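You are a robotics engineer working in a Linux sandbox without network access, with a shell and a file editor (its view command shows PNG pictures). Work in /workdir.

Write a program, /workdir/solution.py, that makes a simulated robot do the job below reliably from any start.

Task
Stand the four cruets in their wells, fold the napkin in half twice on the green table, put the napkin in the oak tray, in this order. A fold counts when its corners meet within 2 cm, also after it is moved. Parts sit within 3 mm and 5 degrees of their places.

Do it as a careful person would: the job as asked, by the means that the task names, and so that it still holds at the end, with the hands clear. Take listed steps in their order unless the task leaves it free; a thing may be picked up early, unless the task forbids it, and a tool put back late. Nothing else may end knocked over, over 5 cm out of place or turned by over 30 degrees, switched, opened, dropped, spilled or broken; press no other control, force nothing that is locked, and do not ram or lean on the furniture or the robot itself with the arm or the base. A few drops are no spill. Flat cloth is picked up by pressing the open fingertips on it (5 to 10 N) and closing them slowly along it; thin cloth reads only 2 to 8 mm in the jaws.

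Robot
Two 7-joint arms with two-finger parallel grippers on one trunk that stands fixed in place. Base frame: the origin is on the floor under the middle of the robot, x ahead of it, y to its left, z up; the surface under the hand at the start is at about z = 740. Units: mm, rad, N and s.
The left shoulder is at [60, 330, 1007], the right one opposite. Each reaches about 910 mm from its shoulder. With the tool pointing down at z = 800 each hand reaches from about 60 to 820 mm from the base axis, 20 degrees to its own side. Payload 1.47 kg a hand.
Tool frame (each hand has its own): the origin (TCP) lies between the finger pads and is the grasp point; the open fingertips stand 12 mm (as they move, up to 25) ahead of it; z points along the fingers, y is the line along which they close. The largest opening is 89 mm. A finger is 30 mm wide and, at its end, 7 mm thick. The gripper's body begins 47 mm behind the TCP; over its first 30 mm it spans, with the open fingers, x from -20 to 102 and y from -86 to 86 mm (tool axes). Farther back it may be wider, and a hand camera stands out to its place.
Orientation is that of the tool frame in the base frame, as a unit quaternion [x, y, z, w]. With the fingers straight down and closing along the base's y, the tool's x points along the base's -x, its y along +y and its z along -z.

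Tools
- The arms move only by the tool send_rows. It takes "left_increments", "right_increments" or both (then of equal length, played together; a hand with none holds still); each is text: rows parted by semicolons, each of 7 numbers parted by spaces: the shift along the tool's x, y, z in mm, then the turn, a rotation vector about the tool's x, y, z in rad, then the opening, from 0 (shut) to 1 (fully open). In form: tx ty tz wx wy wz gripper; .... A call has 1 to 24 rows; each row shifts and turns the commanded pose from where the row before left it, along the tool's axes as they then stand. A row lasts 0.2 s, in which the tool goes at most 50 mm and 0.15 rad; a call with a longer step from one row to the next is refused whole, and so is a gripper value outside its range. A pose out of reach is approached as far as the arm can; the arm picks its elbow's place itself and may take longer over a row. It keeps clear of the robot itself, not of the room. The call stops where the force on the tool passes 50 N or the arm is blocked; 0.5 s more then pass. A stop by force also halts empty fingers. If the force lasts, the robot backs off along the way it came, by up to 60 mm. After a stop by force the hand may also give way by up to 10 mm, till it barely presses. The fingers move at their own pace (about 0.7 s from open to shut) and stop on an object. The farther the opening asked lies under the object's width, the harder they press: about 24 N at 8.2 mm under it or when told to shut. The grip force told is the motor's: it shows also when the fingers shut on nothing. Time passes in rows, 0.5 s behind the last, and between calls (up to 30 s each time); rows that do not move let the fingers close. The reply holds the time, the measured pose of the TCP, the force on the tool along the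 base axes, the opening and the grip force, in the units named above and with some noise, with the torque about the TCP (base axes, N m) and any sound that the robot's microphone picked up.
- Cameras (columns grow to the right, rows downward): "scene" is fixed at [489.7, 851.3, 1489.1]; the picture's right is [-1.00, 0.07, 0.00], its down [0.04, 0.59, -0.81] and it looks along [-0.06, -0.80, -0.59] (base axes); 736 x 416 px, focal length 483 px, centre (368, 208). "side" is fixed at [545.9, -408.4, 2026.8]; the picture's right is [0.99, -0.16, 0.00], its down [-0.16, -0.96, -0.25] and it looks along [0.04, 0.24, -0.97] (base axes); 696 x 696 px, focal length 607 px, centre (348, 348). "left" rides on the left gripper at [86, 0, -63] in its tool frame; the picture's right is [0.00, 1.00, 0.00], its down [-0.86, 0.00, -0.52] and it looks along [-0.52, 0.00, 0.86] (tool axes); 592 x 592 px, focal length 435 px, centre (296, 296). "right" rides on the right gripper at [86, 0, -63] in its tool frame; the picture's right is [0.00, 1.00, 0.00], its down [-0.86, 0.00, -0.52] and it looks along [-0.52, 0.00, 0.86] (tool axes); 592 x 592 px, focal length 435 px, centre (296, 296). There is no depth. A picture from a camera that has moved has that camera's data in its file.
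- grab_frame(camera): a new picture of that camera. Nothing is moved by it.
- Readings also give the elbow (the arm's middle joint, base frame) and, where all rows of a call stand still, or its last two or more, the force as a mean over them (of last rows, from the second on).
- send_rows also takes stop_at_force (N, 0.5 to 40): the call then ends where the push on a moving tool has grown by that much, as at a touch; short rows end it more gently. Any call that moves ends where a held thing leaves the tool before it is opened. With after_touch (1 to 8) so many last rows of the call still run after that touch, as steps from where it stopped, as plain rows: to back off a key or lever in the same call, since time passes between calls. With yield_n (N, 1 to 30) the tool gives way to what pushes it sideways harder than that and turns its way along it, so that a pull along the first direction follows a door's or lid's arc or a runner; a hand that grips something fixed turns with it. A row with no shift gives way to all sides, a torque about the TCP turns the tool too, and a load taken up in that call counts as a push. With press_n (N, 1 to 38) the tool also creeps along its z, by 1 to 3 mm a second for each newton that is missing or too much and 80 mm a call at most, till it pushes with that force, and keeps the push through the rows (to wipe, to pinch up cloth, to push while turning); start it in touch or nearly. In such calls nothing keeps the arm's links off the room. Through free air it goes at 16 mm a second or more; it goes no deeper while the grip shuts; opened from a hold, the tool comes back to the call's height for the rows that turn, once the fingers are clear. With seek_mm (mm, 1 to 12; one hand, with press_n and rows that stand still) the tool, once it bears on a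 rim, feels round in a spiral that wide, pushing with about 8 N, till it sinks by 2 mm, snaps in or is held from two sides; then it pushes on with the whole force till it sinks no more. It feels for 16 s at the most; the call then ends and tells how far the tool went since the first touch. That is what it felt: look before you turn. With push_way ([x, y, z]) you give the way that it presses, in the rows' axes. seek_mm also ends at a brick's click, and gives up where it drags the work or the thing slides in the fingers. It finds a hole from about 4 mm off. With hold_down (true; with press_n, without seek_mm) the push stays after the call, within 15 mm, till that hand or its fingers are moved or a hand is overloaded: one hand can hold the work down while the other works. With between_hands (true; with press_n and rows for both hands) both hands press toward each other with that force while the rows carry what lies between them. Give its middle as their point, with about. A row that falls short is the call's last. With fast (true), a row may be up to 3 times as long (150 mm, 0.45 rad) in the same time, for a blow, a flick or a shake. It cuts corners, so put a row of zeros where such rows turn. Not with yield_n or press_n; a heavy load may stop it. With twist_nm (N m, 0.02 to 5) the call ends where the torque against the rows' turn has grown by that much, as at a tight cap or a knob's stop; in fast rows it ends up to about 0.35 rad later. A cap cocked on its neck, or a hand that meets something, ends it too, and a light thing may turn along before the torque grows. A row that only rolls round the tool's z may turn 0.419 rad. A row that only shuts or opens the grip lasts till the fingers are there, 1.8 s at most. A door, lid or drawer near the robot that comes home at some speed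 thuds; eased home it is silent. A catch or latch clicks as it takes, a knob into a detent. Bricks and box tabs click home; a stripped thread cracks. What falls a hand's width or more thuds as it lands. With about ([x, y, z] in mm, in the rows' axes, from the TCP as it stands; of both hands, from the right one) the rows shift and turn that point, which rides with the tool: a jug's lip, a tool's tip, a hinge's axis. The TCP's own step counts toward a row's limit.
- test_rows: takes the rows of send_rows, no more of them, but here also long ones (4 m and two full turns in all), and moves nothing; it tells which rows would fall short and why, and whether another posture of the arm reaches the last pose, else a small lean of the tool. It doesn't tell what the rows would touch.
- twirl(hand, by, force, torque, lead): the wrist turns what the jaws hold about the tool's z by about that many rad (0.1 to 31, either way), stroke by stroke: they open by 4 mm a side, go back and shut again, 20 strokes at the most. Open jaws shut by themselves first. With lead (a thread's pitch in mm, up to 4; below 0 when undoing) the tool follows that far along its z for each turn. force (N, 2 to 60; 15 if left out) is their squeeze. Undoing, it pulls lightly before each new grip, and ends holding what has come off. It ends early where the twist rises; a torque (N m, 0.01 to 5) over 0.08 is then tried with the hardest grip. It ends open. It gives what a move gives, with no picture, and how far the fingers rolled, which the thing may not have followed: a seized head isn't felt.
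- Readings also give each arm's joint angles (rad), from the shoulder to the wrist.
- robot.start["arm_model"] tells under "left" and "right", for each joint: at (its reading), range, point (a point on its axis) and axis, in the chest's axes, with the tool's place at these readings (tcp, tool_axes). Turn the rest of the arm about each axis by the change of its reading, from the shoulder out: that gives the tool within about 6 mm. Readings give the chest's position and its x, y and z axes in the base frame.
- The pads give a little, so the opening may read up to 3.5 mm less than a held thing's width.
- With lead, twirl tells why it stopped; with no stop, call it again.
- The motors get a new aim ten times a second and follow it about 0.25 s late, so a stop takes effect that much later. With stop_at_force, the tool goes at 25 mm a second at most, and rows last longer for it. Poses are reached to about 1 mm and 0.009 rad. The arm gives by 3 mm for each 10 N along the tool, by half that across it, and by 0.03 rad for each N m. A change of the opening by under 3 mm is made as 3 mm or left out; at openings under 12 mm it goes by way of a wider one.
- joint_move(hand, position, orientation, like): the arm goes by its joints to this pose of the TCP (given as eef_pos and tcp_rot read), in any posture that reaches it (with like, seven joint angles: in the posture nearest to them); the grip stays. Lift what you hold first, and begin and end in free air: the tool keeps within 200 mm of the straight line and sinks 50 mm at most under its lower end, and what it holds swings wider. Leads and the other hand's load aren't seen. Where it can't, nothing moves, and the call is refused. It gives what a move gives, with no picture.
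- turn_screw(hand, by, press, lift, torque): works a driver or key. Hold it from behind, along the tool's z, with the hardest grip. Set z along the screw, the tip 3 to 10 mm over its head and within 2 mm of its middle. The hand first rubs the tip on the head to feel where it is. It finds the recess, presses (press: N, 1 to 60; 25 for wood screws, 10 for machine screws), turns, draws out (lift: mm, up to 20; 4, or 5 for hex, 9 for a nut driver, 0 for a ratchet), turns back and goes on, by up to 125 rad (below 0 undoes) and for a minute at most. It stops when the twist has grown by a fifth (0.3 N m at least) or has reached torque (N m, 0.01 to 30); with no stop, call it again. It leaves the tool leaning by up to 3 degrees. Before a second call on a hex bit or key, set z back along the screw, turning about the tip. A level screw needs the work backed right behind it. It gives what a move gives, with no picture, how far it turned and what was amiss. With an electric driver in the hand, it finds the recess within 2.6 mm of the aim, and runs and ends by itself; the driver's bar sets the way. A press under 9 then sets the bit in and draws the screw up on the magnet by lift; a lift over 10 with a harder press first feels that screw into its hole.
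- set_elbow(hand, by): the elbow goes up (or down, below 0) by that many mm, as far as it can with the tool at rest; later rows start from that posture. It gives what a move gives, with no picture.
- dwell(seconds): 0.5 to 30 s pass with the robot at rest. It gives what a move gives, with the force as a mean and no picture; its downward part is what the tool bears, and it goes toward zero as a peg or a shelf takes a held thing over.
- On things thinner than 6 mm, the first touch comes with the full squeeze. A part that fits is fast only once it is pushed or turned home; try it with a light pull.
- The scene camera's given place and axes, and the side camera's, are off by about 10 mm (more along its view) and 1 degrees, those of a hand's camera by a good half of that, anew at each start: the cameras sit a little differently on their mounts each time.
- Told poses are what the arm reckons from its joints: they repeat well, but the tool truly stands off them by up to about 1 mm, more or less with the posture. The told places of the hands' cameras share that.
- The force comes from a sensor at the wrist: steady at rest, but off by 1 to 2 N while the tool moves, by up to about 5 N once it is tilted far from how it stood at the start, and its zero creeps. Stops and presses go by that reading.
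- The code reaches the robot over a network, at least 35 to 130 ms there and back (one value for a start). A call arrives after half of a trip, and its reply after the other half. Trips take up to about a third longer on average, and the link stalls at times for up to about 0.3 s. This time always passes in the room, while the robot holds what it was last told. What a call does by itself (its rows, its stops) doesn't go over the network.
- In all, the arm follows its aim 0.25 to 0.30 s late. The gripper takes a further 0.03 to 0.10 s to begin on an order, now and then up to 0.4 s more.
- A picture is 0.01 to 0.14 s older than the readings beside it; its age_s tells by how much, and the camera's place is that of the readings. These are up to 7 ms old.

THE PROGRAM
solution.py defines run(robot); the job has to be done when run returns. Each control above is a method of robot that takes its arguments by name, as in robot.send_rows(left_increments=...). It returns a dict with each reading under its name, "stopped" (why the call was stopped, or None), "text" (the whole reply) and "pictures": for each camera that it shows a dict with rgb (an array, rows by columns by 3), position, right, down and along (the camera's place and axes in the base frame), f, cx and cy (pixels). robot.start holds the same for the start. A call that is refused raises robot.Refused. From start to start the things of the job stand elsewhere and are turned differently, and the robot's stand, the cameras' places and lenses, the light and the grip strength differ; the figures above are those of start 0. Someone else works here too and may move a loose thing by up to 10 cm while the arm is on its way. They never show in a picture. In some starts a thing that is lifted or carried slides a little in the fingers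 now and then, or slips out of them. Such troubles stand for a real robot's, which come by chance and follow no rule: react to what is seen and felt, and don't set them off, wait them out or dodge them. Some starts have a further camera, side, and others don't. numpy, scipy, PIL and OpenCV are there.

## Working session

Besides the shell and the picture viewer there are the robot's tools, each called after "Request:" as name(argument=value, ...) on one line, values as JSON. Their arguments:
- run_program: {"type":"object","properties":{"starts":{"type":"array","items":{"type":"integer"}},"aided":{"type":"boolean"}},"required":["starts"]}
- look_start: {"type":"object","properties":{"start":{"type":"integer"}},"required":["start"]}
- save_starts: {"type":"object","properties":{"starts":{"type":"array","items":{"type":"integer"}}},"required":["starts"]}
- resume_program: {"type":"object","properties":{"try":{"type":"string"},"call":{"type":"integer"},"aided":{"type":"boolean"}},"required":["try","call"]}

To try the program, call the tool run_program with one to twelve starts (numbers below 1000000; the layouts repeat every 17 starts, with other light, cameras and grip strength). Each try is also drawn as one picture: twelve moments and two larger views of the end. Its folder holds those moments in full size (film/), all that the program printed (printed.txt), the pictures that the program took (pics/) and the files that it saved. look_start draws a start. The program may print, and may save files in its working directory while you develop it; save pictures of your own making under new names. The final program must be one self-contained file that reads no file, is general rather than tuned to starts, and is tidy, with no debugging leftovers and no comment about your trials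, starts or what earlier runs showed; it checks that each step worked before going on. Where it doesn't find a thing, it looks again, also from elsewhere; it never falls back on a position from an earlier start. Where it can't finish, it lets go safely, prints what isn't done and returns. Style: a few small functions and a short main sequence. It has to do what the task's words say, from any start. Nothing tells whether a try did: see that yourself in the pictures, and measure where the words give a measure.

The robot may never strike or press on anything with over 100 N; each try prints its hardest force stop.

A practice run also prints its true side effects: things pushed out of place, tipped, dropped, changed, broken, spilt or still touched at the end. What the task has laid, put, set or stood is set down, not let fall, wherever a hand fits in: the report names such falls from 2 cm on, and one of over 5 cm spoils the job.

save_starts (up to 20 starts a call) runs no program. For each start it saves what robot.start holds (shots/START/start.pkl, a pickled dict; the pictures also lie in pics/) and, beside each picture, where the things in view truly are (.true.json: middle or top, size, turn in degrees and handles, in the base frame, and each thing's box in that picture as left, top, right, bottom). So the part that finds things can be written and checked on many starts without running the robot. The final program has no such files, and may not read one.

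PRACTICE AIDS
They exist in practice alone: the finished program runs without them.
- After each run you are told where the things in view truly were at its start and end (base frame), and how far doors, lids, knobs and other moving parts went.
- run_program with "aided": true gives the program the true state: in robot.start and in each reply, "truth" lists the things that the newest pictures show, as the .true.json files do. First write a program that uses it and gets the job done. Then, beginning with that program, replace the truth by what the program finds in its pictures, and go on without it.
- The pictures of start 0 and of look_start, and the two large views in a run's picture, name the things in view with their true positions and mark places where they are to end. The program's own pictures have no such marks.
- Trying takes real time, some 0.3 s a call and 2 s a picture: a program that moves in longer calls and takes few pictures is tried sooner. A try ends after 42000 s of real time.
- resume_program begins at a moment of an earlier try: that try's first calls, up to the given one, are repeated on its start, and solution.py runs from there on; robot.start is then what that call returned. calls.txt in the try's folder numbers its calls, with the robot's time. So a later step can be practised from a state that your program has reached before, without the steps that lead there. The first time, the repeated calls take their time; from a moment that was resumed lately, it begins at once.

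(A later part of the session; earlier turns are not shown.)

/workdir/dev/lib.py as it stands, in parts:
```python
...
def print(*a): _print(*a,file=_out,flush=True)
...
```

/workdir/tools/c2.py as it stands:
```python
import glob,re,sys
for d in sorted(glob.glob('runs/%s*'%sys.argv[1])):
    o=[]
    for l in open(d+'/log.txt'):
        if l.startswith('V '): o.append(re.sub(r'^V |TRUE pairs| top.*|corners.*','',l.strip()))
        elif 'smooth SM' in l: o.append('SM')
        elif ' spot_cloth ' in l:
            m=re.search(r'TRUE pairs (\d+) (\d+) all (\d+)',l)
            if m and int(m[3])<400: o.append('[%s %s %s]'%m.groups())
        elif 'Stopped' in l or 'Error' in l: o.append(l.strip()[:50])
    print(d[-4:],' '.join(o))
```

View /tmp/m.png

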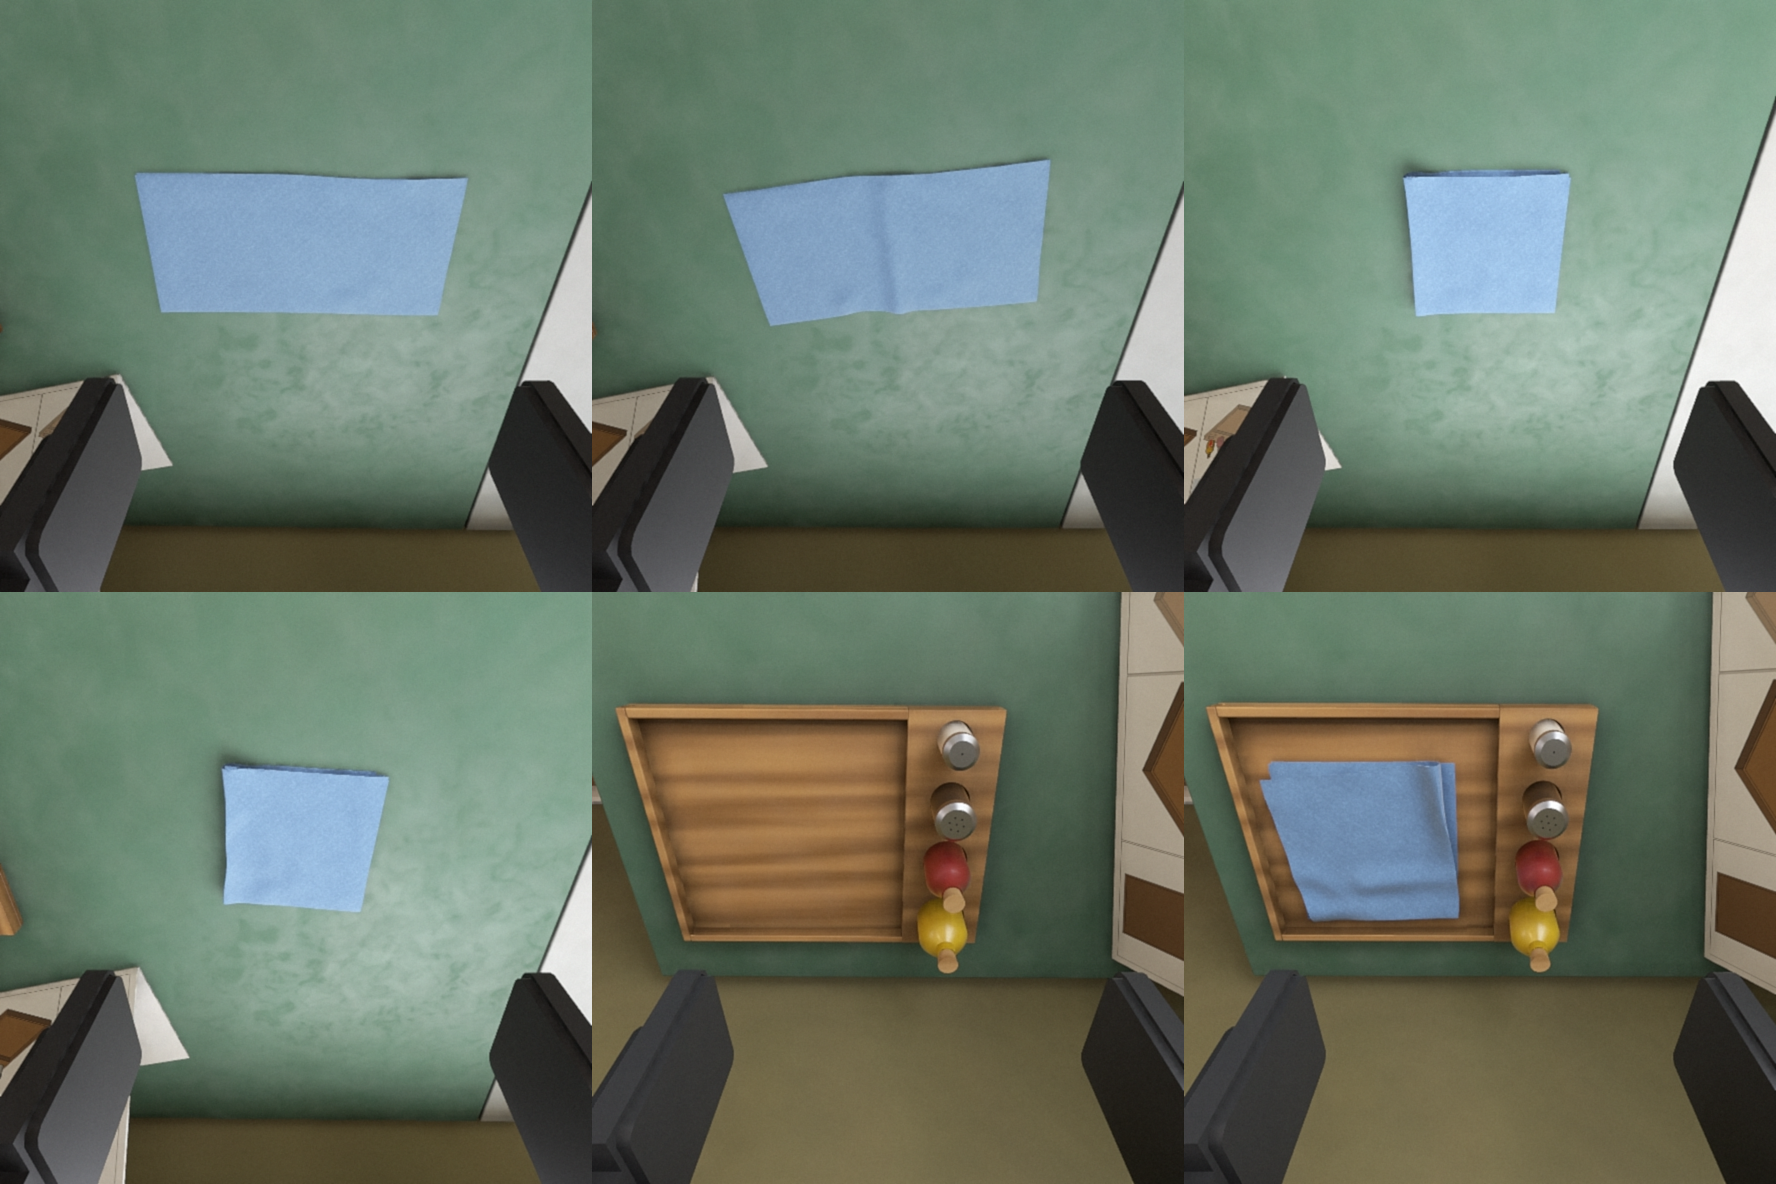

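```bash
cd /workdir; for r in 065 066 067; do echo $r; python3 tools/c2.py $r | cut -c1-170; done; grep -h "V corners" runs/068*/log.txt | cut -c1-100
```

```text
065
3516 op 48 [2 2 338] l 3.0@20 r 1.9@17 [3 4 333] l 3.3@20 r 3.7@20 [10 51 52] Stopped the corners of the second fold do not meet
3518 op 36 SM [3 6 341] l 2.9@21 r 2.1@20 [3 14 337] l 3.2@17 r 2.1@22 [9 5 337] l 2.9@21 r 2.1@19 [1 17 339] l 3.2@15 r 2.1@22 [2 15 339] l 3.2@14 r 2.1@22 [11 43 336] S
3521 op 48 [2 2 338] l 2.8@21 r 3.9@21 [10 1 11]  r 3.7@21 [7 2 7] done  7 2 all 7
3523 op 36 [2 3 338] l 3.2@21 r 1.9@20 [2 12 337] l 2.7@20 r 1.9@17 [5 8 337] l 3.5@15 r 1.9@21 [3 12 336] l 2.7@22 r 1.9@22 [10 3 335] l 3.2@15 r 1.9@22 [10 5 335] Stopp
3525 op 48 [2 1 338] l 2.9@28 r 3.9@28 [9 1 10]  r 3.6@17 [2 1 4] done  2 1 all 4
3527 op 48 [3 2 338] l 2.9@20 r 2.5@18 [5 5 329] l 3.2@20 r 11.9@20 [5 6 328] l 2.9@21 r 11.9@20 [12 2 333] l 3.2@15 r 12.2@20 [11 2 334] l 2.9@20 r 13.0@21 [13 2 334] St
3528 op 36 [2 2 339] l 2.7@27 r 4.1@21 [9 2 10]  r 3.1@27 [5 1 6] done  5 1 all 6
3530 op 48 [3 2 339] l 2.8@27 r 3.9@28 [9 2 12]  r 3.1@27 [2 1 6] done  2 1 all 6
3533 op 36 [3 1 338] l 2.6@23 r 2.0@19 [1 13 338] l 3.3@19 r 2.0@27 [7 9 338] l 2.6@23 r 2.3@18 [2 4 326] SM [2 4 337] l 1.7@27 [2 4 329] SM [2 2 336] l 2.3@22 [2 3 327] 
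3535 op 48 SM [5 7 342] l 2.7@18 r 1.9@21 [3 2 323] l 2.7@27 r 1.9@27 [7 48 332] SM [7 35 343] l 2.7@28 r 9.7@22 [7 31 338] l 2.7@28 r 11.6@26 [6 31 337] l 2.7@28 r 11.6@
3538 op 36 [3 1 338] l 2.9@23 r 2.9@19 [8 2 14]  r 3.5@19 [3 2 6] done  3 2 all 6
3540 op 36 [1 3 337] l 3.2@21 r 1.9@21 [1 5 331] l 3.2@21 r 3.8@15 [16 3 16]  r 3.5@21 [7 2 7] done  7 2 all 7
066
3516 [2 1 338] [1 1 335] [7 4 335]
3518 SM [3 6 341] [1 2 320]
3521 [2 2 337] [4 1 335] [7 2 335] [4 4 336] [17 1 337] [12 1 338] [18 1 336]
3523 [3 2 338] [10 3 334] [10 18 329] [8 13 332] [5 5 333] [12 6 330]
3525 [3 2 338] [2 1 334] [2 24 333] [10 16 332] [12 29 328] [6 30 333] [5 19 335]
3527 [1 2 338] [2 1 337] [4 1 334] [6 1 335] [14 1 335]
3528 [2 2 339] [1 1 335] [16 1 337] [14 1 336] [14 1 333] [12 1 333] [12 1 333]
3530 [3 2 339] [7 1 332] [16 1 334] [12 1 332] [10 2 331] [18 3 331] [11 1 333]
3533 [2 3 338] [12 1 333] [7 1 336] [13 3 330] [10 3 336] [8 1 335] [7 1 335]
3535 SM [4 6 342] [2 4 336] [3 27 333] [1 21 336] [2 16 335] [11 12 333] [19 9 331]
3538 [3 1 337] [2 1 334] [2 1 335] [2 1 334] [6 1 333] [6 1 333] [5 4 335]
3540 [2 3 339] [4 4 335] [4 3 334] [3 3 333] [11 2 330] [20 2 333] [15 3 332]
067
3516 [2 2 337] l 3.0@21 r 4.8@14 [9 1 12]  r 3.7@21 [4 2 5] done  4 2 all 5
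3518 SM [2 4 340] l 2.9@22 r 2.1@18 [1 9 328] l 2.9@22 r 3.6@21 [10 10 11]  r 3.6@22 [4 7 7] done  4 7 all 7
3521 [2 1 337] l 3.2@21 r 3.9@20 [9 2 10]  r 3.7@21 [4 2 6] done  4 2 all 6
3523 [3 4 338] l 2.7@21 r 4.1@21 [11 2 12]  r 3.5@21 [4 3 6] done  4 3 all 6
3525 [3 2 339] l 2.9@27 r 3.6@28 [10 1 11]  r 3.6@27 [2 2 6] done  2 2 all 6
3527 [3 2 338] l 3.2@21 r 4.3@19 [33 1 34]  r 3.6@21 [4 1 6] done  4 1 all 6
3528 [1 1 338] l 4.1@11 r 4.1@27 [10 1 11]  r 2.7@27 [7 1 7] done  7 1 all 7
3530 [2 2 339] l 2.8@27 r 3.6@27 [10 2 11]  r 3.1@28 [4 1 5] done  4 1 all 5
3533 [2 1 338] l 2.6@27 r 4.0@28 [16 1 17]  r 3.3@28 [5 1 6] done  5 1 all 6
3535 SM [4 7 342] l 2.7@28 r 2.4@23 [1 4 330] l 2.7@28 r 3.2@28 [13 26 26]  r 3.5@27 [8 35 35] done  8 35 all 35
3538 [3 2 339] l 2.9@28 r 3.5@27 [11 4 12]  r 3.3@28 [2 1 6] done  2 1 all 6
3540 [3 4 338] l 3.2@20 r 4.8@21 [15 3 15]  r 3.5@21 [4 3 5] done  4 3 all 5
V corners [[2, 2], [0, 5], [-1, 4], [-1, -10]]
V corners [[2, 2], [1, 6], [0, 4], [-3, -12]]
V corners [[1, 3], [1, 3], [0, 4], [-2, -11]]
V corners [[2, 2], [0, 3], [-4, 1], [2, -6]]
V corners [[1, 0], [1, 4], [0, 4], [-2, -8]]
V corners [[1, 2], [0, 3], [0, 3], [-1, -8]]
V corners [[2, 0], [-2, 4], [-2, 2], [1, -6]]
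V corners [[1, 2], [2, 4], [0, 4], [-3, -10]]
V corners [[1, 2], [-1, 4], [-1, 2], [0, -8]]
V corners [[2, 1], [-1, 3], [-1, 3], [0, -8]]
V corners [[1, 1], [1, 2], [-1, 4], [0, -7]]
```

```bash
cd /workdir; cat src/a_core.py; cat dev/log.py
```

```text
"""Stand four cruets in their wells, fold the napkin in half twice and lay it in the tray."""
from dataclasses import dataclass, field, replace

import cv2
import numpy as np
from scipy.optimize import least_squares
from scipy.spatial.transform import Rotation as Rot

LEFT, RIGHT = "left", "right"
SIDE = {LEFT: 1, RIGHT: -1}
OTHER = {LEFT: RIGHT, RIGHT: LEFT}
SHOULDER = {LEFT: np.array([60.0, 330.0]), RIGHT: np.array([60.0, -330.0])}
REACH = 685.0           # from the shoulder, with the fingers pointing down
OPEN = 88.9
TABLE = 740.0
ALOFT = TABLE + 175     # at this height a hand and its load clear all that stands on the table
PARK = {LEFT: ((380, 560, 1020), 90, 0), RIGHT: ((500, -230, 1080), -90, 90)}      # place, yaw, tuck
UP = np.array([0.0, 0.0, 1.0])
norm = np.linalg.norm

TRAY_SIZE = 320.0, 240.0
RIM, FLOOR = TABLE + 24, TABLE + 8      # top of the tray; floor of its wells and of its compartment
WELLS_AHEAD = 120.0                     # of the tray's middle
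COMPARTMENT_AHEAD = -36.0
NAPKIN = 340.0


@dataclass(frozen=True)
class Cruet:
    name: str
    colour: str
    radius: float
    shoulder: float     # height up to which it has that radius
    top: float          # radius of its cap or cork
    height: float
    well: float         # place of its well in the row

    @property
    def shaker(self):
        return self.name.endswith("shaker")


CRUETS = (Cruet("salt shaker", "white", 14.0, 58.0, 10.0, 62.0, 97.0),
          Cruet("pepper shaker", "black", 17.0, 62.0, 13.0, 66.0, 42.0),
          Cruet("vinegar cruet", "red", 20.5, 49.5, 9.1, 90.5, -19.0),
          Cruet("oil cruet", "yellow", 24.0, 49.5, 9.1, 90.5, -87.0))


@dataclass
class Scene:
    """What has been seen of the things of the job."""
    tray: np.ndarray = None                         # x, y, yaw
    feet: dict = field(default_factory=dict)        # of the cruets that wait their turn
    left_at: dict = field(default_factory=dict)     # where a hand last had to do with each cruet
    table: object = None                            # a view of the table between the arms
    napkin: np.ndarray = None                       # corners of its outline
    straight: float = 0.0                           # share of that outline that runs straight from corner to corner


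class Failed(Exception):
    """A step could not be finished."""


# ---------------------------------------------------------------- geometry (mm, degrees)

def unit(heading):
    return np.array([np.cos(np.radians(heading)), np.sin(np.radians(heading)), 0.0])


def heading_of(vector):
    return np.degrees(np.arctan2(vector[1], vector[0]))


def wrap(angle):
    return (angle + 180) % 360 - 180


def at(point, z):
    return np.array([point[0], point[1], z], float)


def down(yaw, lean=0.0, toward=0.0):
    """Fingers down, the camera on the side opposite to yaw, the tips leaning toward a heading."""
    tilt = Rot.from_rotvec(unit(toward - 90) * np.radians(lean))
    return tilt * Rot.from_euler("z", yaw, degrees=True) * Rot.from_quat([0, 1, 0, 0])


def tip(gap):
    """How far the fingertips stand ahead of the TCP at an opening."""
    return np.sqrt(55 ** 2 - (gap / 2 - 9) ** 2) - 30


# ---------------------------------------------------------------- motion

class Bot:
    """The robot with its newest readings; moves are given as poses in the base frame."""

    def __init__(self, robot):
        self.robot = robot
        self.now = dict(robot.start)
        self.asked = {hand: min(OPEN, self.gap(hand)) for hand in SIDE}
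        self.mount = {hand: np.zeros(6) for hand in SIDE}

    def pos(self, hand):
        return np.array(self.now[hand + "_eef_pos"], float)

    def rot(self, hand):
        return Rot.from_quat(self.now[hand + "_tcp_rot"])

    def gap(self, hand):
        return self.now[hand + "_finger_gap"]

    def call(self, tool, **args):
        reply = getattr(self.robot, tool)(**args)
        self.now.update(reply)
        return reply.get("stopped")

    def look(self, hand):
        self.call("grab_frame", camera=hand)
        return View(self.now["pictures"][hand], self.mount[hand])

    def play(self, paths, **options):
        """Run {hand: [(position, rotation, opening), ...]}; gives why it was stopped, or None."""
        last = {hand: (self.pos(hand), self.rot(hand)) for hand in paths}
        for first in range(0, len(next(iter(paths.values()))), 24):
            args = {}
            for hand, path in paths.items():
                rows = []
                for pos, rot, gap in path[first:first + 24]:
                    back = last[hand][1].inv()
                    row = [*back.apply(pos - last[hand][0]), *(back * rot).as_rotvec(), min(1, gap / OPEN)]
                    rows.append(" ".join(f"{value:.4f}" for value in row))
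                    last[hand], self.asked[hand] = (pos, rot), gap
                args[hand + "_increments"] = ";".join(rows)
            stopped = self.call("send_rows", **args, **options)
            if stopped:
                return stopped
        return None

    def line(self, goals, step=35.0, **options):
        """Go straight to {hand: (position, rotation, opening)}; None leaves a part as it is."""
        legs, rows = {}, 1
        for hand, (pos, rot, gap) in goals.items():
            shift = np.zeros(3) if pos is None else pos - self.pos(hand)
            turn = np.zeros(3) if rot is None else (rot * self.rot(hand).inv()).as_rotvec()
            legs[hand] = shift, turn, self.asked[hand] if gap is None else gap
            rows = max(rows, int(np.ceil(max(norm(shift) / step, norm(turn) / 0.13))))
        return self.play({hand: [(self.pos(hand) + shift * t, Rot.from_rotvec(turn * t) * self.rot(hand), gap)
                                 for t in np.arange(1, rows + 1) / rows]
                          for hand, (shift, turn, gap) in legs.items()}, **options)

    def go(self, hand, pos=None, rot=None, gap=None, **options):
        return self.line({hand: (pos, rot, gap)}, **options)

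    def grip(self, hands, gaps, **options):
        return self.play({hand: [(self.pos(hand), self.rot(hand), gap) for gap in gaps] for hand in hands}, **options)

    def arm(self, hand, joints):
        """The TCP, the tool's axes and the elbow at these joint angles."""
        model = self.robot.start["arm_model"][hand]
        turn, shift, points = np.eye(3), np.array(self.robot.start["chest position"], float), []
        for point, axis, angle in zip(model["point"], model["axis"], np.subtract(joints, model["at"])):
            points.append(turn @ point + shift)
            turn = turn @ cv2.Rodrigues(np.multiply(axis, angle / norm(axis)))[0]
            shift = points[-1] - turn @ point
        return turn @ model["tcp"] + shift, turn @ np.transpose(model["tool_axes"]), points[3]

    def posture(self, hand, pos, rot, tuck):
        """Joint angles for a pose, with the elbow tucked in by that much toward the other arm."""
        bearing = heading_of(pos[:2] - SHOULDER[hand])
        inward = unit(bearing - 90 * SIDE[hand])[:2]
        roll = wrap(SIDE[hand] * (heading_of(rot.apply([1, 0, 0])) - bearing))
        swivel = tuck / 150
        usual = np.array([np.radians(-SIDE[hand] * bearing) + swivel, 0.5, -swivel, 1.8, 0, 1, np.radians(roll)])

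        def misfit(joints):
            tcp, axes, elbow = self.arm(hand, joints)
            return np.r_[tcp - pos, 300 * cv2.Rodrigues(rot.as_matrix() @ axes.T)[0].ravel(),
                         0.05 * ((elbow[:2] - SHOULDER[hand]) @ inward - tuck), joints - usual]
        lowest = np.where((np.arange(7) == 1) & (tuck != 0), 0.05, -np.inf)
        joints = least_squares(misfit, usual, bounds=(lowest, np.inf), max_nfev=40).x
        return np.radians(wrap(np.degrees(joints)))

    def legs(self, hand, pos, rot, tuck):
        """Poses and postures on the way to a pose: the joints turn evenly, unless the tool would dip or stray."""
        postures = np.array(self.now[hand + "_joint angles"]), self.posture(hand, pos, rot, tuck)
        count, legs = int(np.abs(postures[1] - postures[0])[:6].max() / 0.5) + 2, []
        for point, like in zip(np.linspace(self.pos(hand), pos, count)[1:-1], np.linspace(*postures, count)[1:-1]):
            tcp, axes, _ = self.arm(hand, like)
            safe = tcp[2] > ALOFT + 20 and norm((tcp - point)[:2]) < 110
            legs.append((tcp, Rot.from_matrix(axes), like) if safe else (point, down(heading_of(-axes[:, 0])), like))
        return legs + [(pos, rot, postures[1])]

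    def swing(self, hand, pos, rot, tuck=0.0):
        """Go by the joints, above all that stands on the table. Where a load slips out, it ends and tells so."""
        if self.pos(hand)[2] < ALOFT - 15:
            self.go(hand, at(self.pos(hand), ALOFT))
        for point, turned, like in self.legs(hand, np.array(pos, float), rot, tuck):
            try:
                stopped = self.call("joint_move", hand=hand, position=point.tolist(),
                                    orientation=turned.as_quat().tolist(), like=like.tolist())
            except self.robot.Refused:
                stopped = self.go(hand, point, turned)
            if stopped and "left the tool" not in stopped:
                raise Failed(f"the {hand} arm met something on its way")
            if stopped:
                return stopped
        return None

    def park(self, hand):
        """Get this hand out of the other one's way."""
        pos, yaw, tuck = PARK[hand]
        if SIDE[hand] * (self.pos(hand)[1] - pos[1]) < -10 or self.pos(hand)[2] < ALOFT - 15:
            self.swing(hand, pos, down(yaw), tuck)

    def look_from(self, hand, pos, yaw, tuck=0.0):
        self.park(OTHER[hand])
        self.swing(hand, pos, down(yaw), tuck)
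        return self.look(hand)


# ======== dev
import time, os, json, sys, traceback
_out=open('log.txt','w'); _print=print
def print(*a): _print(*a,file=_out,flush=True)
np.set_printoptions(precision=1,suppress=True,linewidth=200)
_calls=[0]; _T0=time.time(); _truth=[None]; META=[]; K={}; _B=[None]; _stack=[]; _minel=[0]
def startno(): return int(os.getcwd().split('start')[-1].split('_')[0])
_call=Bot.call
def _logged(self,tool,**args):
    _B[0]=self
    try: st=_call(self,tool,**args)
    except Exception as e:
        _calls[0]+=1; print('  #',_calls[0],'REFUSED',tool,str(e)[:200]); raise
    _calls[0]+=1; r=self.now
    if tool=='grab_frame':
        h=args['camera']; _truth[0]=r.get('truth')
        for t in _truth[0] or []:
            if 'centre' in t: K[t['name']]=t
        META.append(dict(call=_calls[0],hand=h,tag='/'.join(_stack),pos=r[h+'_eef_pos'],rot=r[h+'_tcp_rot'],gap=self.gap(h),truth=_truth[0],mount=self.mount[h].tolist())); json.dump(META,open('meta.json','w'))
    else:
        ex=[l[:110] for l in r['text'].split('\n') if not l.startswith(('left_','right_','chest','time_s','head pan')) and 'joints allow' not in l and 'stops so far' not in l and 'hardest press' not in l and not('as much as was asked' in l and _stack[-1] in('sink','set_down','put_fallen:sal','put_fallen:pep','put_fallen:vin','put_fallen:oil'))]
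        if ex: print('  #',_calls[0],r.get('time_s'),_stack[-1:],ex,'ST=%s'%str(st)[:60] if st else '')
        _print(_calls[0],r['time_s'],_stack[-1:],tool,*['%s %s F %s gap %s %s el %s q %s'%(h[0],r[h+'_eef_pos'],r[h+'_force'],r[h+'_finger_gap'],r[h+'_grasp_force'],[int(x) for x in r[h+'_elbow']],[round(x,1) for x in r[h+'_joint angles']]) for h in SIDE if h+'_increments' in args or args.get('hand')==h],file=_all,flush=True)
    return st
_all=open('all.txt','w')
Bot.call=_logged
def _nap():
    t=K.get('napkin')
    if not t: return ''
    c=np.array(t['own_corners']); d=lambda i,j:norm(c[i]-c[j])
    return 'TRUE pairs %.0f %.0f all %.0f top %.0f %s'%(d(0,3),d(1,2),max(d(i,j) for i in range(4) for j in range(4)),t['top_z'],c[:,:2].astype(int).tolist())
def _cr(c):
    t=K.get(c.name); return None if t is None else (np.array(t['centre'])-UP*c.height/2).round(1),t and t['tilt']
def _watch(name,report=None):
    if name not in globals(): return
    f=globals()[name]
    def g(*a,**k):
        _stack.append(name+''.join(':'+x.name[:3] for x in a if isinstance(x,Cruet)) if name not in('sink','set_down') else name)
        try: r=f(*a,**k)
        finally: _stack.pop()
        if report:
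            try: print('%d t%.0f'%(_calls[0],_B[0].now['time_s']),name,*report(r,*a))
            except Exception as e: print('report',name,repr(e))
        return r
    globals()[name]=g
def _tray(s): return s.tray.round(1), K.get('oak tray') and (s.tray-np.r_[K['oak tray']['centre'][:2],K['oak tray']['yaw']+90]).round(1)
_watch('find_tray',lambda r,b,s:_tray(s)); _watch('measure_tray',lambda r,b,s:(*_tray(s),b.mount[RIGHT]))
_watch('survey_cruets',lambda r,b,s:(b.mount[LEFT],*[(c.name[:3],(s.feet[c]-(_cr(c)[0] if c.name in K else 0))[:2].round(1).tolist()) for c in s.feet]))
_watch('approach',lambda r,b,s,c,h:(c.name[:3],h,r,s.feet.get(c),*_cr(c)))
_watch('take',lambda r,b,s,c,h:(c.name[:3],h,r,b.gap(h),None if r is None else (foot_held(b,h,r)-_cr(c)[0])[:2]))
_watch('set_down',lambda r,b,s,c,h,*a:(s.feet.get(c),))
_watch('secure',lambda r,b,h,c,hold:(r,) if r else (r,b.gap(h),b.now[h+'_grasp_force'],b.pos(h),*_cr(c)))
_watch('sink',lambda r,b,w,l,f:(r,'hold',l,'z %.1f'%(foot_held(b,RIGHT,l)[2]-FLOOR),'xy',(foot_held(b,RIGHT,l)-w)[:2],'el',b.now['right_elbow']))
_watch('insert',lambda r,b,s,c,h:(c.name[:3],r,*(((_cr(c)[0]-well_of(np.r_[K['oak tray']['centre'][:2],K['oak tray']['yaw']+90],c)),_cr(c)[1]) if c.name in K else ())))
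_watch('stands_in',lambda r,v,c,w:(c.name[:3],r))
_watch('spot_cloth',lambda r,v,s,z:(None,) if r[0] is None else (r[0][:,:2].round().astype(int).tolist(),lengths(r[0]).round(),'%.2f'%r[1],_nap()))
_watch('squeeze',lambda r,b,sp,*a:[(h[0],b.gap(h),b.now[h+'_grasp_force']) for h in sp]); _watch('is_neat',lambda r,*a:(r,))
_watch('spot_fallen',lambda r,v,c,p:(c.name[:3],None if r[0] is None else r,*_cr(c))); _watch('take_fallen',lambda r,b,c,h,p,ro:(h,r,b.gap(h),b.now[h+'_joint angles'])); _watch('put_fallen',lambda r,b,c,h,p,ro:(h,r,p))
for _n in('seen_in_well','look_around','carry','seat','find_cruet','lay','find_napkin','stand_cruets','fold_once','fold_again','put_in_tray','let_go','pinch','release','bear_on','lay_strip','lay_pack','take_pack'): _watch(_n)
_watch('smooth',lambda *a:('SM',))
STEPS=tuple((globals()[f.__name__],n) for f,n in STEPS)
_run=run
def run(robot):
    try: _run(robot)
    except Exception: print(traceback.format_exc())
    print('END real %.0f'%(time.time()-_T0),'t',_B[0].now['time_s'],_nap())
```

```bash
cd /workdir; head -20 dev/t_relay.py | cut -c1-160; grep -l -i "relay\|re_lay\|lay_again" dev/*.py src_bak*/*.py; python3 - <<'E'
import glob,re,collections
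for r in ['039','040','041','047','058','062','063','064','065','067','068']:
    o=[]
    for d in sorted(glob.glob('runs/%s*'%r)):
        try: L=open(d+'/log.txt').read().splitlines()
        except: continue
        v=[]
        for l in L:
            m=re.search(r'spot_cloth.*TRUE pairs (\d+) (\d+) all (\d+)',l)
            if m and int(m[3])<150: v.append(m[3])
        if v: o.append('>'.join(v))
    print(r,' '.join(o))
E
```

```text
exec(open('/workdir/dev/base.py').read())
import json
def spot(scene,foot,radii,w=1):
    spots = grid(np.array([450, 300, TABLE]), 200, 10.0).reshape(-1, 3)
    spots = spots[(distance(RIGHT, spots) < REACH - 15) & (distance(LEFT, spots) > 280)]
    rings = np.concatenate([circle(12) * radius for radius in radii])
    uneven = np.nan_to_num(scene.table.colours(spots[:, None] + rings).std(axis=1).max(axis=1), nan=1)
    crowding = sum(np.maximum(0, 90 - norm(spots - other, axis=1)) for other in scene.feet.values())
    return spots[np.argmin(norm(spots - foot, axis=1) + 3000 * uneven + 100 * crowding)]
for d in sorted(glob.glob('/workdir/runs/025_*')+glob.glob('/workdir/runs/019_*')):
    M=pics(d.split('/')[-1],'','left'); S=[m for m in M if 'survey' in m['tag']]
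    v=VM(S[0]); v.mount=np.array(M[min(2,len(M)-1)]['mount']); nap=tru(S[0],'napkin') or tru(S[1],'napkin'); C=np.array(nap['own_corners'])
    feet={c:next(tfoot(m,c) for m in S if tru(m,c.name)) for c in CRUETS}
    pin=(C[1]+C[2])/2; pin=pin+(C.mean(axis=0)-pin)/170*24; out=[]
    for radii in ((10,25,45),(10,25,50,80)):
        sc=Scene(feet=dict(feet),table=v); o=[]
        for c in CRUETS:
            f=sc.feet.pop(c)
            if hand_for(f)==LEFT:
                s=spot(sc,f,radii); on=cv2.pointPolygonTest(C[:,:2].astype(np.float32),tuple(s[:2]),True); o.append('%d,%d:%d/%d'%(*s[:2],norm((s-pin)[:2]),on))
dev/c1.py
src_bak_018/f_cruet_steps.py
src_bak_019/f_cruet_steps.py
src_bak_025/f_cruet_steps.py
src_bak_029/f_cruet_steps.py
src_bak_034/f_cruet_steps.py
src_bak_038/f_cruet_steps.py
src_bak_039/f_cruet_steps.py
src_bak_042/f_cruet_steps.py
src_bak_047/f_cruet_steps.py
src_bak_063/f_cruet_steps.py
src_bak_068/f_cruet_steps.py
039 15 12 50 11 12 10 10 15 11
040 
041 10>5 14>6 13>6 13>5 11>5 12>8 14>7 14>7 11>5 17>9 9>5 13>5
047 28>5 12>13>5 12>5 11>9 25>9 16>5 13>12>5 15>6 16>8 17>6 18>7 13>6
058 17>12 29>5 17>9 13>8 13>7 18>11 107>100 14>10
062 
063 
064 59 100 33 41 56 62>55>52>51>50 61>59>39 61 45 61 51>44>42>41>39 40>37
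065 52 11>7 10>4 10>6 12>6 14>6 16>7
067 12>5 11>7 10>6 12>6 11>6 34>6 11>7 11>5 17>6 26>35 12>6 15>5
068 13>15>7 16>17>5 15>15>5 9>9>6 11>11>7 11>11>4 10>10>5 13>15>5 12>12>5 10>11>8 10>11>5
```

```bash
cd /workdir; grep -E "spot_cloth|squeeze" runs/067_start3527/log.txt | cut -c1-200 | tail -5;  grep -E "spot_cloth|squeeze" runs/068_start3530/log.txt | cut -c1-200 | tail -6; grep -E "spot_cloth|squeeze" runs/068_start3535/log.txt | cut -c1-200 | tail -5; grep -E "spot_cloth|squeeze" runs/068_start3528/log.txt | cut -c1-200 | tail -5; python3 - <<'E'
from PIL import Image
import glob
fs=[sorted(glob.glob('/workdir/runs/067_start3527/pics/*_right.png'))[-3]]+[sorted(glob.glob('/workdir/runs/068_start%d/pics/*_right.png'%s))[k] for s in (3530,3535) for k in (-4,-3,-1)]+[sorted(glob.glob('/workdir/runs/069_start3629/pics/*_right.png'))[-1]]
W=Image.new('RGB',(400*4,400*2))
for i,n in enumerate(fs): W.paste(Image.open(n).convert('RGB').crop((60,100,420,460) if i in(3,6,7) else (170,120,430,380)).resize((400,400),Image.LANCZOS),(400*(i%4),400*(i//4)))
W.save('/tmp/m.png')
E
```

```text
49 t80 spot_cloth [[586, -160], [591, 178], [425, 179], [417, -158]] [338. 166. 337. 169.] 0.97 TRUE pairs 3 2 all 338 top 743 [[420, -157], [422, 181], [421, 180], [418, -155]]
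62 t103 squeeze ('l', 3.2, 20.9) ('r', 4.3, 19.2)
78 t130 spot_cloth [[583, -53], [590, 118], [422, 124], [416, -46]] [171. 168. 170. 168.] 0.94 TRUE pairs 33 1 all 34 top 757 [[422, 125], [421, 126], [420, 125], [432, 94]]
90 t149 squeeze ('r', 4.0, 20.8)
101 t168 spot_cloth [[458, -426], [468, -250], [297, -244], [292, -419]] [176. 171. 175. 166.] 0.93 TRUE pairs 4 1 all 6 top 763 [[299, -245], [298, -244], [297, -244], [299, -249]]
85 t148 squeeze ('l', 3.1, 21.3) ('r', 4.5, 28.2)
100 t179 spot_cloth [[587, -49], [588, 120], [418, 118], [420, -52]] [169. 171. 170. 167.] 0.93 TRUE pairs 7 4 all 10 top 755 [[422, 117], [418, 119], [418, 115], [421, 110]]
107 t191 squeeze ('r', 4.5, 17.9)
118 t205 spot_cloth [[585, -101], [590, 66], [419, 66], [422, -105]] [166. 171. 171. 163.] 0.88 TRUE pairs 6 2 all 10 top 759 [[424, 63], [420, 66], [420, 64], [423, 57]]
128 t220 squeeze ('r', 8.1, 21.9)
139 t236 spot_cloth [[561, -428], [560, -253], [386, -262], [396, -434]] [175. 175. 173. 165.] 0.96 TRUE pairs 2 2 all 5 top 762 [[391, -262], [388, -262], [387, -264], [392, -264]]
115 t203 spot_cloth [[587, -44], [592, 127], [424, 129], [421, -42]] [171. 168. 171. 166.] 0.88 TRUE pairs 9 3 all 12 top 757 [[426, 126], [424, 129], [424, 127], [424, 117]]
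122 t216 squeeze ('r', 8.4, 17.1)
133 t230 spot_cloth [[587, -95], [587, 75], [419, 72], [421, -95]] [169. 169. 167. 166.] 0.82 TRUE pairs 10 2 all 12 top 759 [[421, 70], [419, 72], [419, 70], [420, 60]]
143 t247 squeeze ('r', 8.1, 22.2)
154 t263 spot_cloth [[611, -429], [606, -253], [434, -265], [447, -435]] [176. 173. 171. 164.] 0.97 TRUE pairs 3 1 all 5 top 763 [[437, -265], [436, -265], [435, -266], [439, -267]]
101 t190 spot_cloth [[587, -42], [590, 128], [423, 133], [419, -37]] [170. 167. 171. 168.] 0.97 TRUE pairs 10 1 all 11 top 756 [[423, 132], [422, 133], [422, 133], [420, 122]]
108 t203 squeeze ('r', 4.1, 16.5)
119 t216 spot_cloth [[586, -92], [589, 74], [418, 79], [423, -93]] [166. 171. 172. 163.] 0.86 TRUE pairs 10 1 all 11 top 758 [[421, 77], [420, 78], [420, 78], [419, 67]]
129 t232 squeeze ('r', 3.7, 28.0)
140 t248 spot_cloth [[503, -425], [514, -253], [341, -244], [337, -419]] [173. 173. 175. 167.] 0.97 TRUE pairs 3 2 all 4 top 763 [[345, -245], [344, -245], [342, -246], [345, -248]]
```

View /tmp/m.png

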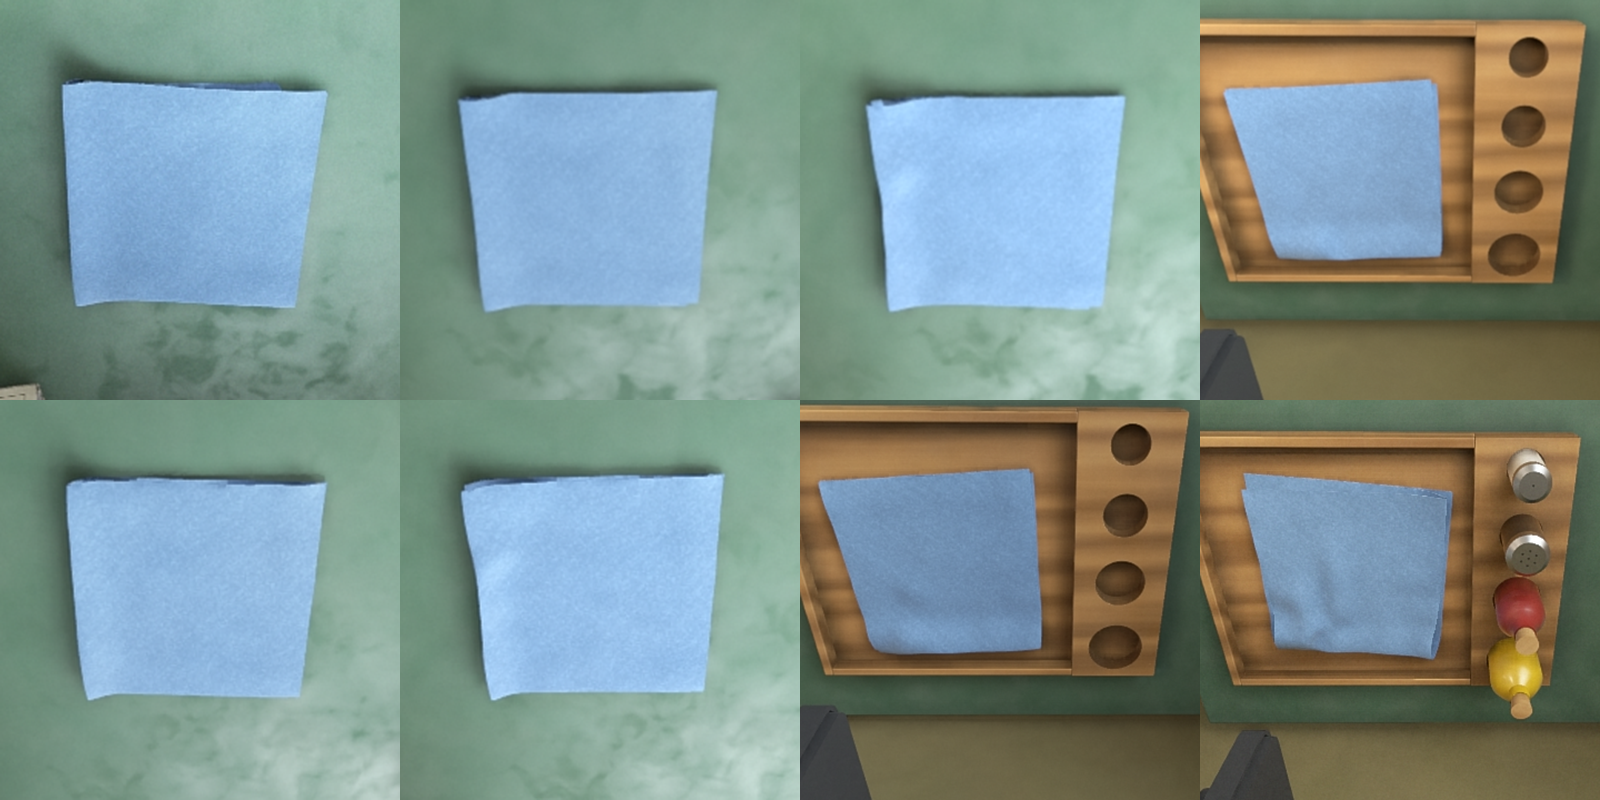

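```bash
cd /workdir; python3 - <<'E'
import glob,re,ast,numpy as np
for r in ['039','041','047','058','065','067','068']:
    for d in sorted(glob.glob('runs/%s*'%r)):
        try: L=open(d+'/log.txt').read().splitlines()
        except: continue
        sq=''
        for l in L:
            if 'squeeze' in l: sq=l.split('squeeze')[1]
            m=re.search(r'spot_cloth.*TRUE pairs (\d+) (\d+) all (\d+) top (\d+) (.*)',l)
            if m and int(m[3])<150:
                c=np.array(ast.literal_eval(m[5]))
                if int(m[3])>=15: print(d[5:],m[3],'top',m[4],(c-c[1]).tolist(),sq)
                break
E
```

```text
039_start3516 15 top 756 [[-2, -4], [0, 0], [-3, -2], [-8, -13]]  ('l', 3.3, 20.7) ('r', 4.1, 20.7)
039_start3521 50 top 762 [[8, -2], [0, 0], [-24, -41], [-6, -26]]  ('l', 3.2, 20.8) ('r', 3.2, 21.1)
039_start3530 15 top 756 [[-2, -4], [0, 0], [-2, 0], [-6, -14]]  ('l', 2.8, 27.7) ('r', 3.9, 27.7)
041_start3550 17 top 757 [[2, -2], [0, 0], [-3, -2], [-3, -17]]  ('l', 3.6, 18.6) ('r', 3.6, 24.9)
047_start3578 28 top 759 [[0, -1], [0, 0], [-5, -6], [-8, -27]]  ('l', 3.2, 18.9) ('r', 3.2, 16.7)
047_start3586 25 top 761 [[4, -2], [0, 0], [2, -4], [6, -24]]  ('l', 2.9, 28.1) ('r', 3.6, 27.5)
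047_start3589 16 top 756 [[0, -1], [0, 0], [-5, -3], [-5, -15]]  ('l', 3.2, 21.0) ('r', 3.2, 27.7)
047_start3593 15 top 756 [[4, 0], [0, 0], [0, -1], [-1, -14]]  ('l', 3.2, 20.6) ('r', 3.2, 28.1)
047_start3595 16 top 756 [[1, 0], [0, 0], [-1, -1], [-3, -15]]  ('l', 3.0, 27.7) ('r', 3.7, 28.2)
047_start3596 17 top 756 [[3, -1], [0, 0], [-3, -1], [-1, -17]]  ('l', 2.9, 19.2) ('r', 3.9, 16.5)
047_start3598 18 top 756 [[6, 0], [0, 0], [0, -1], [-2, -16]]  ('l', 3.3, 21.9) ('r', 3.6, 28.0)
058_start3516 17 top 756 [[-4, -3], [0, 0], [-5, -5], [-7, -15]]  ('l', 6.3, 15.0) ('r', 3.7, 17.3)
058_start3521 29 top 759 [[1, -1], [0, 0], [-3, -2], [-16, -24]]  ('l', 3.7, 16.7) ('r', 7.6, 18.9)
058_start3523 17 top 756 [[7, -1], [0, 0], [-3, -2], [0, -17]]  ('l', 2.7, 21.8) ('r', 3.2, 21.5)
058_start3530 18 top 758 [[-5, -2], [0, 0], [-2, -3], [-10, -15]]  ('l', 2.8, 28.0) ('r', 3.1, 28.2)
058_start3533 107 top 759 [[-41, -84], [0, 0], [-39, 0], [-44, -98]]  ('l', 5.0, 27.7) ('r', 3.3, 27.5)
065_start3516 52 top 760 [[3, -1], [0, 0], [-31, -41], [0, -11]]  ('l', 3.3, 21.0) ('r', 3.7, 21.6)
065_start3540 16 top 757 [[0, 1], [0, 0], [-3, 0], [-4, -14]]  ('l', 3.2, 21.0) ('r', 3.8, 15.2)
067_start3527 34 top 757 [[1, -1], [0, 0], [-1, -1], [11, -32]]  ('l', 3.2, 20.9) ('r', 4.3, 19.2)
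067_start3533 17 top 757 [[2, -2], [0, 0], [-1, -1], [-5, -16]]  ('l', 2.6, 27.7) ('r', 4.0, 27.4)
067_start3535 26 top 760 [[2, -5], [0, 0], [-16, -21], [-1, -18]]  ('l', 2.7, 27.4) ('r', 3.2, 27.8)
067_start3540 15 top 756 [[0, 1], [0, 0], [-2, 2], [-7, -12]]  ('l', 3.2, 21.2) ('r', 4.8, 20.9)
068_start3518 16 top 755 [[1, -1], [0, 0], [-1, -2], [-4, -16]]  ('l', 3.2, 21.6) ('r', 4.0, 22.3)
068_start3523 15 top 756 [[1, 0], [0, 0], [-1, 1], [-3, -14]]  ('l', 2.7, 20.8) ('r', 4.3, 22.0)
```

```bash
cd /workdir; python3 - <<'E'
import glob,re,ast,numpy as np,collections
res=collections.defaultdict(list)
for r in ['039','041','047','058','065','067','068']:
    for d in sorted(glob.glob('runs/%s*'%r)):
        try: L=open(d+'/log.txt').read().splitlines()
        except: continue
        n=0; strip=False
        for l in L:
            if 'squeeze' in l and strip: n+=1
            m=re.search(r'spot_cloth.*TRUE pairs (\d+) (\d+) all (\d+) top (\d+) (.*)',l)
            if m and 250<int(m[3])<400: strip=True
            if m and int(m[3])<150:
                res[(r,min(n,2))].append(int(m[3])); break
for k in sorted(res,key=lambda k:k[::-1]): print(k,res[k])
E
python3 - <<'E'
import glob
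for d in sorted(glob.glob('/workdir/runs/069*')):
    L=[l.split() for l in open(d+'/calls.txt') if l[0].isdigit()]
    g=[float(l[1]) for l in L if l[3]=='grab_frame']
    print(d[-4:],[int(b-a) for a,b in zip(g[-11:],g[-10:])])
E
```

```text
('041', 1) [10, 14, 13, 13, 11, 12, 14, 11, 17, 9, 13]
('047', 1) [12, 12, 13, 15, 16, 13]
('065', 1) [11, 10, 10, 12, 14]
('067', 1) [12, 10, 12, 11, 34, 11, 11, 17, 12, 15]
('039', 2) [15, 12, 50, 11, 12, 10, 10, 15, 11]
('041', 2) [14]
('047', 2) [28, 11, 25, 16, 17, 18]
('058', 2) [17, 29, 17, 13, 13, 18, 107, 14]
('065', 2) [52, 16]
('067', 2) [11, 26]
('068', 2) [13, 16, 15, 9, 11, 11, 10, 13, 12, 10, 10]
3621 [4, 5, 9, 3, 4, 44, 46, 33, 4, 29]
3622 [5, 8, 4, 5, 44, 43, 54, 27, 5, 28]
3623 [4, 5, 8, 4, 6, 40, 57, 27, 5, 28]
3624 [4, 6, 12, 3, 4, 43, 52, 28, 5, 28]
3625 [3, 6, 8, 2, 4, 42, 49, 28, 4, 30]
3626 [6, 9, 5, 7, 48, 55, 52, 27, 7, 28]
3627 [3, 5, 9, 5, 7, 44, 56, 37, 7, 28]
3628 [4, 6, 8, 2, 4, 58, 54, 27, 4, 28]
3629 [2, 6, 8, 4, 6, 46, 48, 28, 6, 27]
3630 [3, 5, 8, 3, 6, 42, 53, 26, 6, 28]
3631 [5, 7, 12, 5, 6, 49, 49, 29, 7, 29]
3632 [3, 6, 8, 2, 4, 46, 48, 27, 4, 27]
```

```bash
cd /workdir; python3 - <<'E'
import glob,re,ast,numpy as np,collections
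G=[];B=[]
for r in ['039','040','041','047','058','062','063','064','065','066','067','068']:
    for d in sorted(glob.glob('runs/%s*'%r)):
        try: L=open(d+'/log.txt').read().splitlines()
        except: continue
        for l in L:
            m=re.search(r'spot_cloth \[\[.*\]\] \[(.*)\] (\S+) TRUE pairs (\d+) (\d+) all (\d+)',l)
            if m and 250<int(m[5])<400 and int(m[3])<200:
                s=np.array(m[1].split(),float); e=s.reshape(2,2)-[340,170]+2
                (G if max(int(m[3]),int(m[4]))<=10 else B).append((float(m[2]),abs(e).max(),d[5:],m[3],m[4])); break
print(len(G),sorted(g[0] for g in G)[:25]); print(sorted(g[1] for g in G)[-25:]); print(B)
E
```

```text
140 [0.85, 0.86, 0.88, 0.88, 0.88, 0.9, 0.9, 0.9, 0.91, 0.91, 0.91, 0.91, 0.91, 0.91, 0.92, 0.92, 0.92, 0.93, 0.93, 0.93, 0.93, 0.93, 0.93, 0.93, 0.93]
[np.float64(3.0), np.float64(3.0), np.float64(3.0), np.float64(3.0), np.float64(3.0), np.float64(3.0), np.float64(3.0), np.float64(3.0), np.float64(4.0), np.float64(4.0), np.float64(4.0), np.float64(4.0), np.float64(5.0), np.float64(5.0), np.float64(5.0), np.float64(5.0), np.float64(5.0), np.float64(6.0), np.float64(6.0), np.float64(7.0), np.float64(7.0), np.float64(7.0), np.float64(7.0), np.float64(7.0), np.float64(8.0)]
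[(0.25, np.float64(183.0), '039_start3533', '174', '319'), (0.88, np.float64(8.0), '047_start3586', '8', '23'), (0.82, np.float64(19.0), '064_start3516', '39', '16'), (0.78, np.float64(5.0), '068_start3521', '23', '72')]
```

```bash
cd /workdir; cat src/b_view.py | sed -n 1,140p
```

```text
# ---------------------------------------------------------------- seeing

class View:
    """A picture of a hand's camera. mount corrects the camera's told place (mm) and axes (mrad)."""

    def __init__(self, picture, mount):
        self.picture, self.mount = picture, mount
        self.told = np.array([picture["right"], picture["down"], picture["along"]], float)
        self.centre = np.array([picture["cx"], picture["cy"]]) - 0.5
        self.image = np.log(cv2.GaussianBlur(np.asarray(picture["rgb"], np.float32), (0, 0), 0.9) + 10)

    @property
    def eye(self):
        return self.picture["position"] + self.mount[:3] @ self.told

    @property
    def axes(self):
        return cv2.Rodrigues(self.mount[3:] / 1000)[0] @ self.told

    def pixels(self, points):
        seen = (points - self.eye) @ self.axes.T
        return self.centre + self.picture["f"] * seen[..., :2] / np.maximum(seen[..., 2:], 1)

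    def cast(self, pixels, z):
        """Where the rays through these pixels meet the height z."""
        rays = (pixels - self.centre) / self.picture["f"] @ self.axes[:2] + self.axes[2]
        return self.eye + rays * ((z - self.eye[2]) / rays[..., 2])[..., None]

    def grain(self, points):
        """The size of a pixel at these points."""
        return norm(points - self.eye, axis=-1, keepdims=True) / self.picture["f"]

    def colours(self, points):
        """Log of red, green and blue at these points; nan outside of the picture."""
        pixels = self.pixels(points).astype(np.float32).reshape(-1, 2)
        padded = np.resize(pixels, (len(pixels) // 1000 + 1, 1000, 2))
        found = cv2.remap(self.image, padded, None, cv2.INTER_LINEAR, borderValue=(np.nan,) * 3)
        return found.reshape(-1, 3)[:len(pixels)].reshape(points.shape)

    def contrast(self, points, normals, width):
        """How much the colour changes across an outline, between width before and behind it."""
        change = self.colours(points + normals * width) - self.colours(points - normals * width)
        return np.nan_to_num(norm(change, axis=-1))

    def edges(self, points, normals, reach):
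        """The pixel and the strength of the clearest edge within reach pixels of each point."""
        steps = np.arange(-reach, reach + 0.1, 0.25)[:, None, None]
        normals = normals * self.grain(points)
        strength = self.contrast(points + normals * steps, normals, 1.0)
        best = np.argmax(strength * (1 - 0.3 * (steps[..., 0] / reach) ** 2), axis=0)
        inside = (best > 0) & (best < len(steps) - 1)
        return self.pixels(points + normals * steps[best, 0]), strength[best, np.arange(len(best))] * inside


def fit(views, outline, guess, spread, reaches=(6, 3, 2)):
    """Move outline(view, values) -> (points, normals) onto the edges in the views.

    spread tells how far each value may be off. Gives the values and the share of the outline that was seen."""
    values = np.array(guess, float)
    for reach in reaches:
        found = [view.edges(*outline(view, values), reach) for view in views]

        def misses(trial):
            parts = []
            for view, (pixels, _) in zip(views, found):
                points, normals = outline(view, trial)
                parts.append(np.sum((view.cast(pixels, points[:, 2]) - points) * normals / view.grain(points), axis=1))
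            return np.concatenate(parts)
        strength = np.concatenate([strength for _, strength in found])
        weight = np.clip(strength / 0.2, 0, 1)
        values = least_squares(lambda trial: np.r_[weight * np.arcsinh(misses(trial) * 2), (trial - guess) / spread],
                               values, loss="cauchy", max_nfev=12).x
    return values, np.mean((np.abs(misses(values)) < 1.2) & (strength > 0.05))
```

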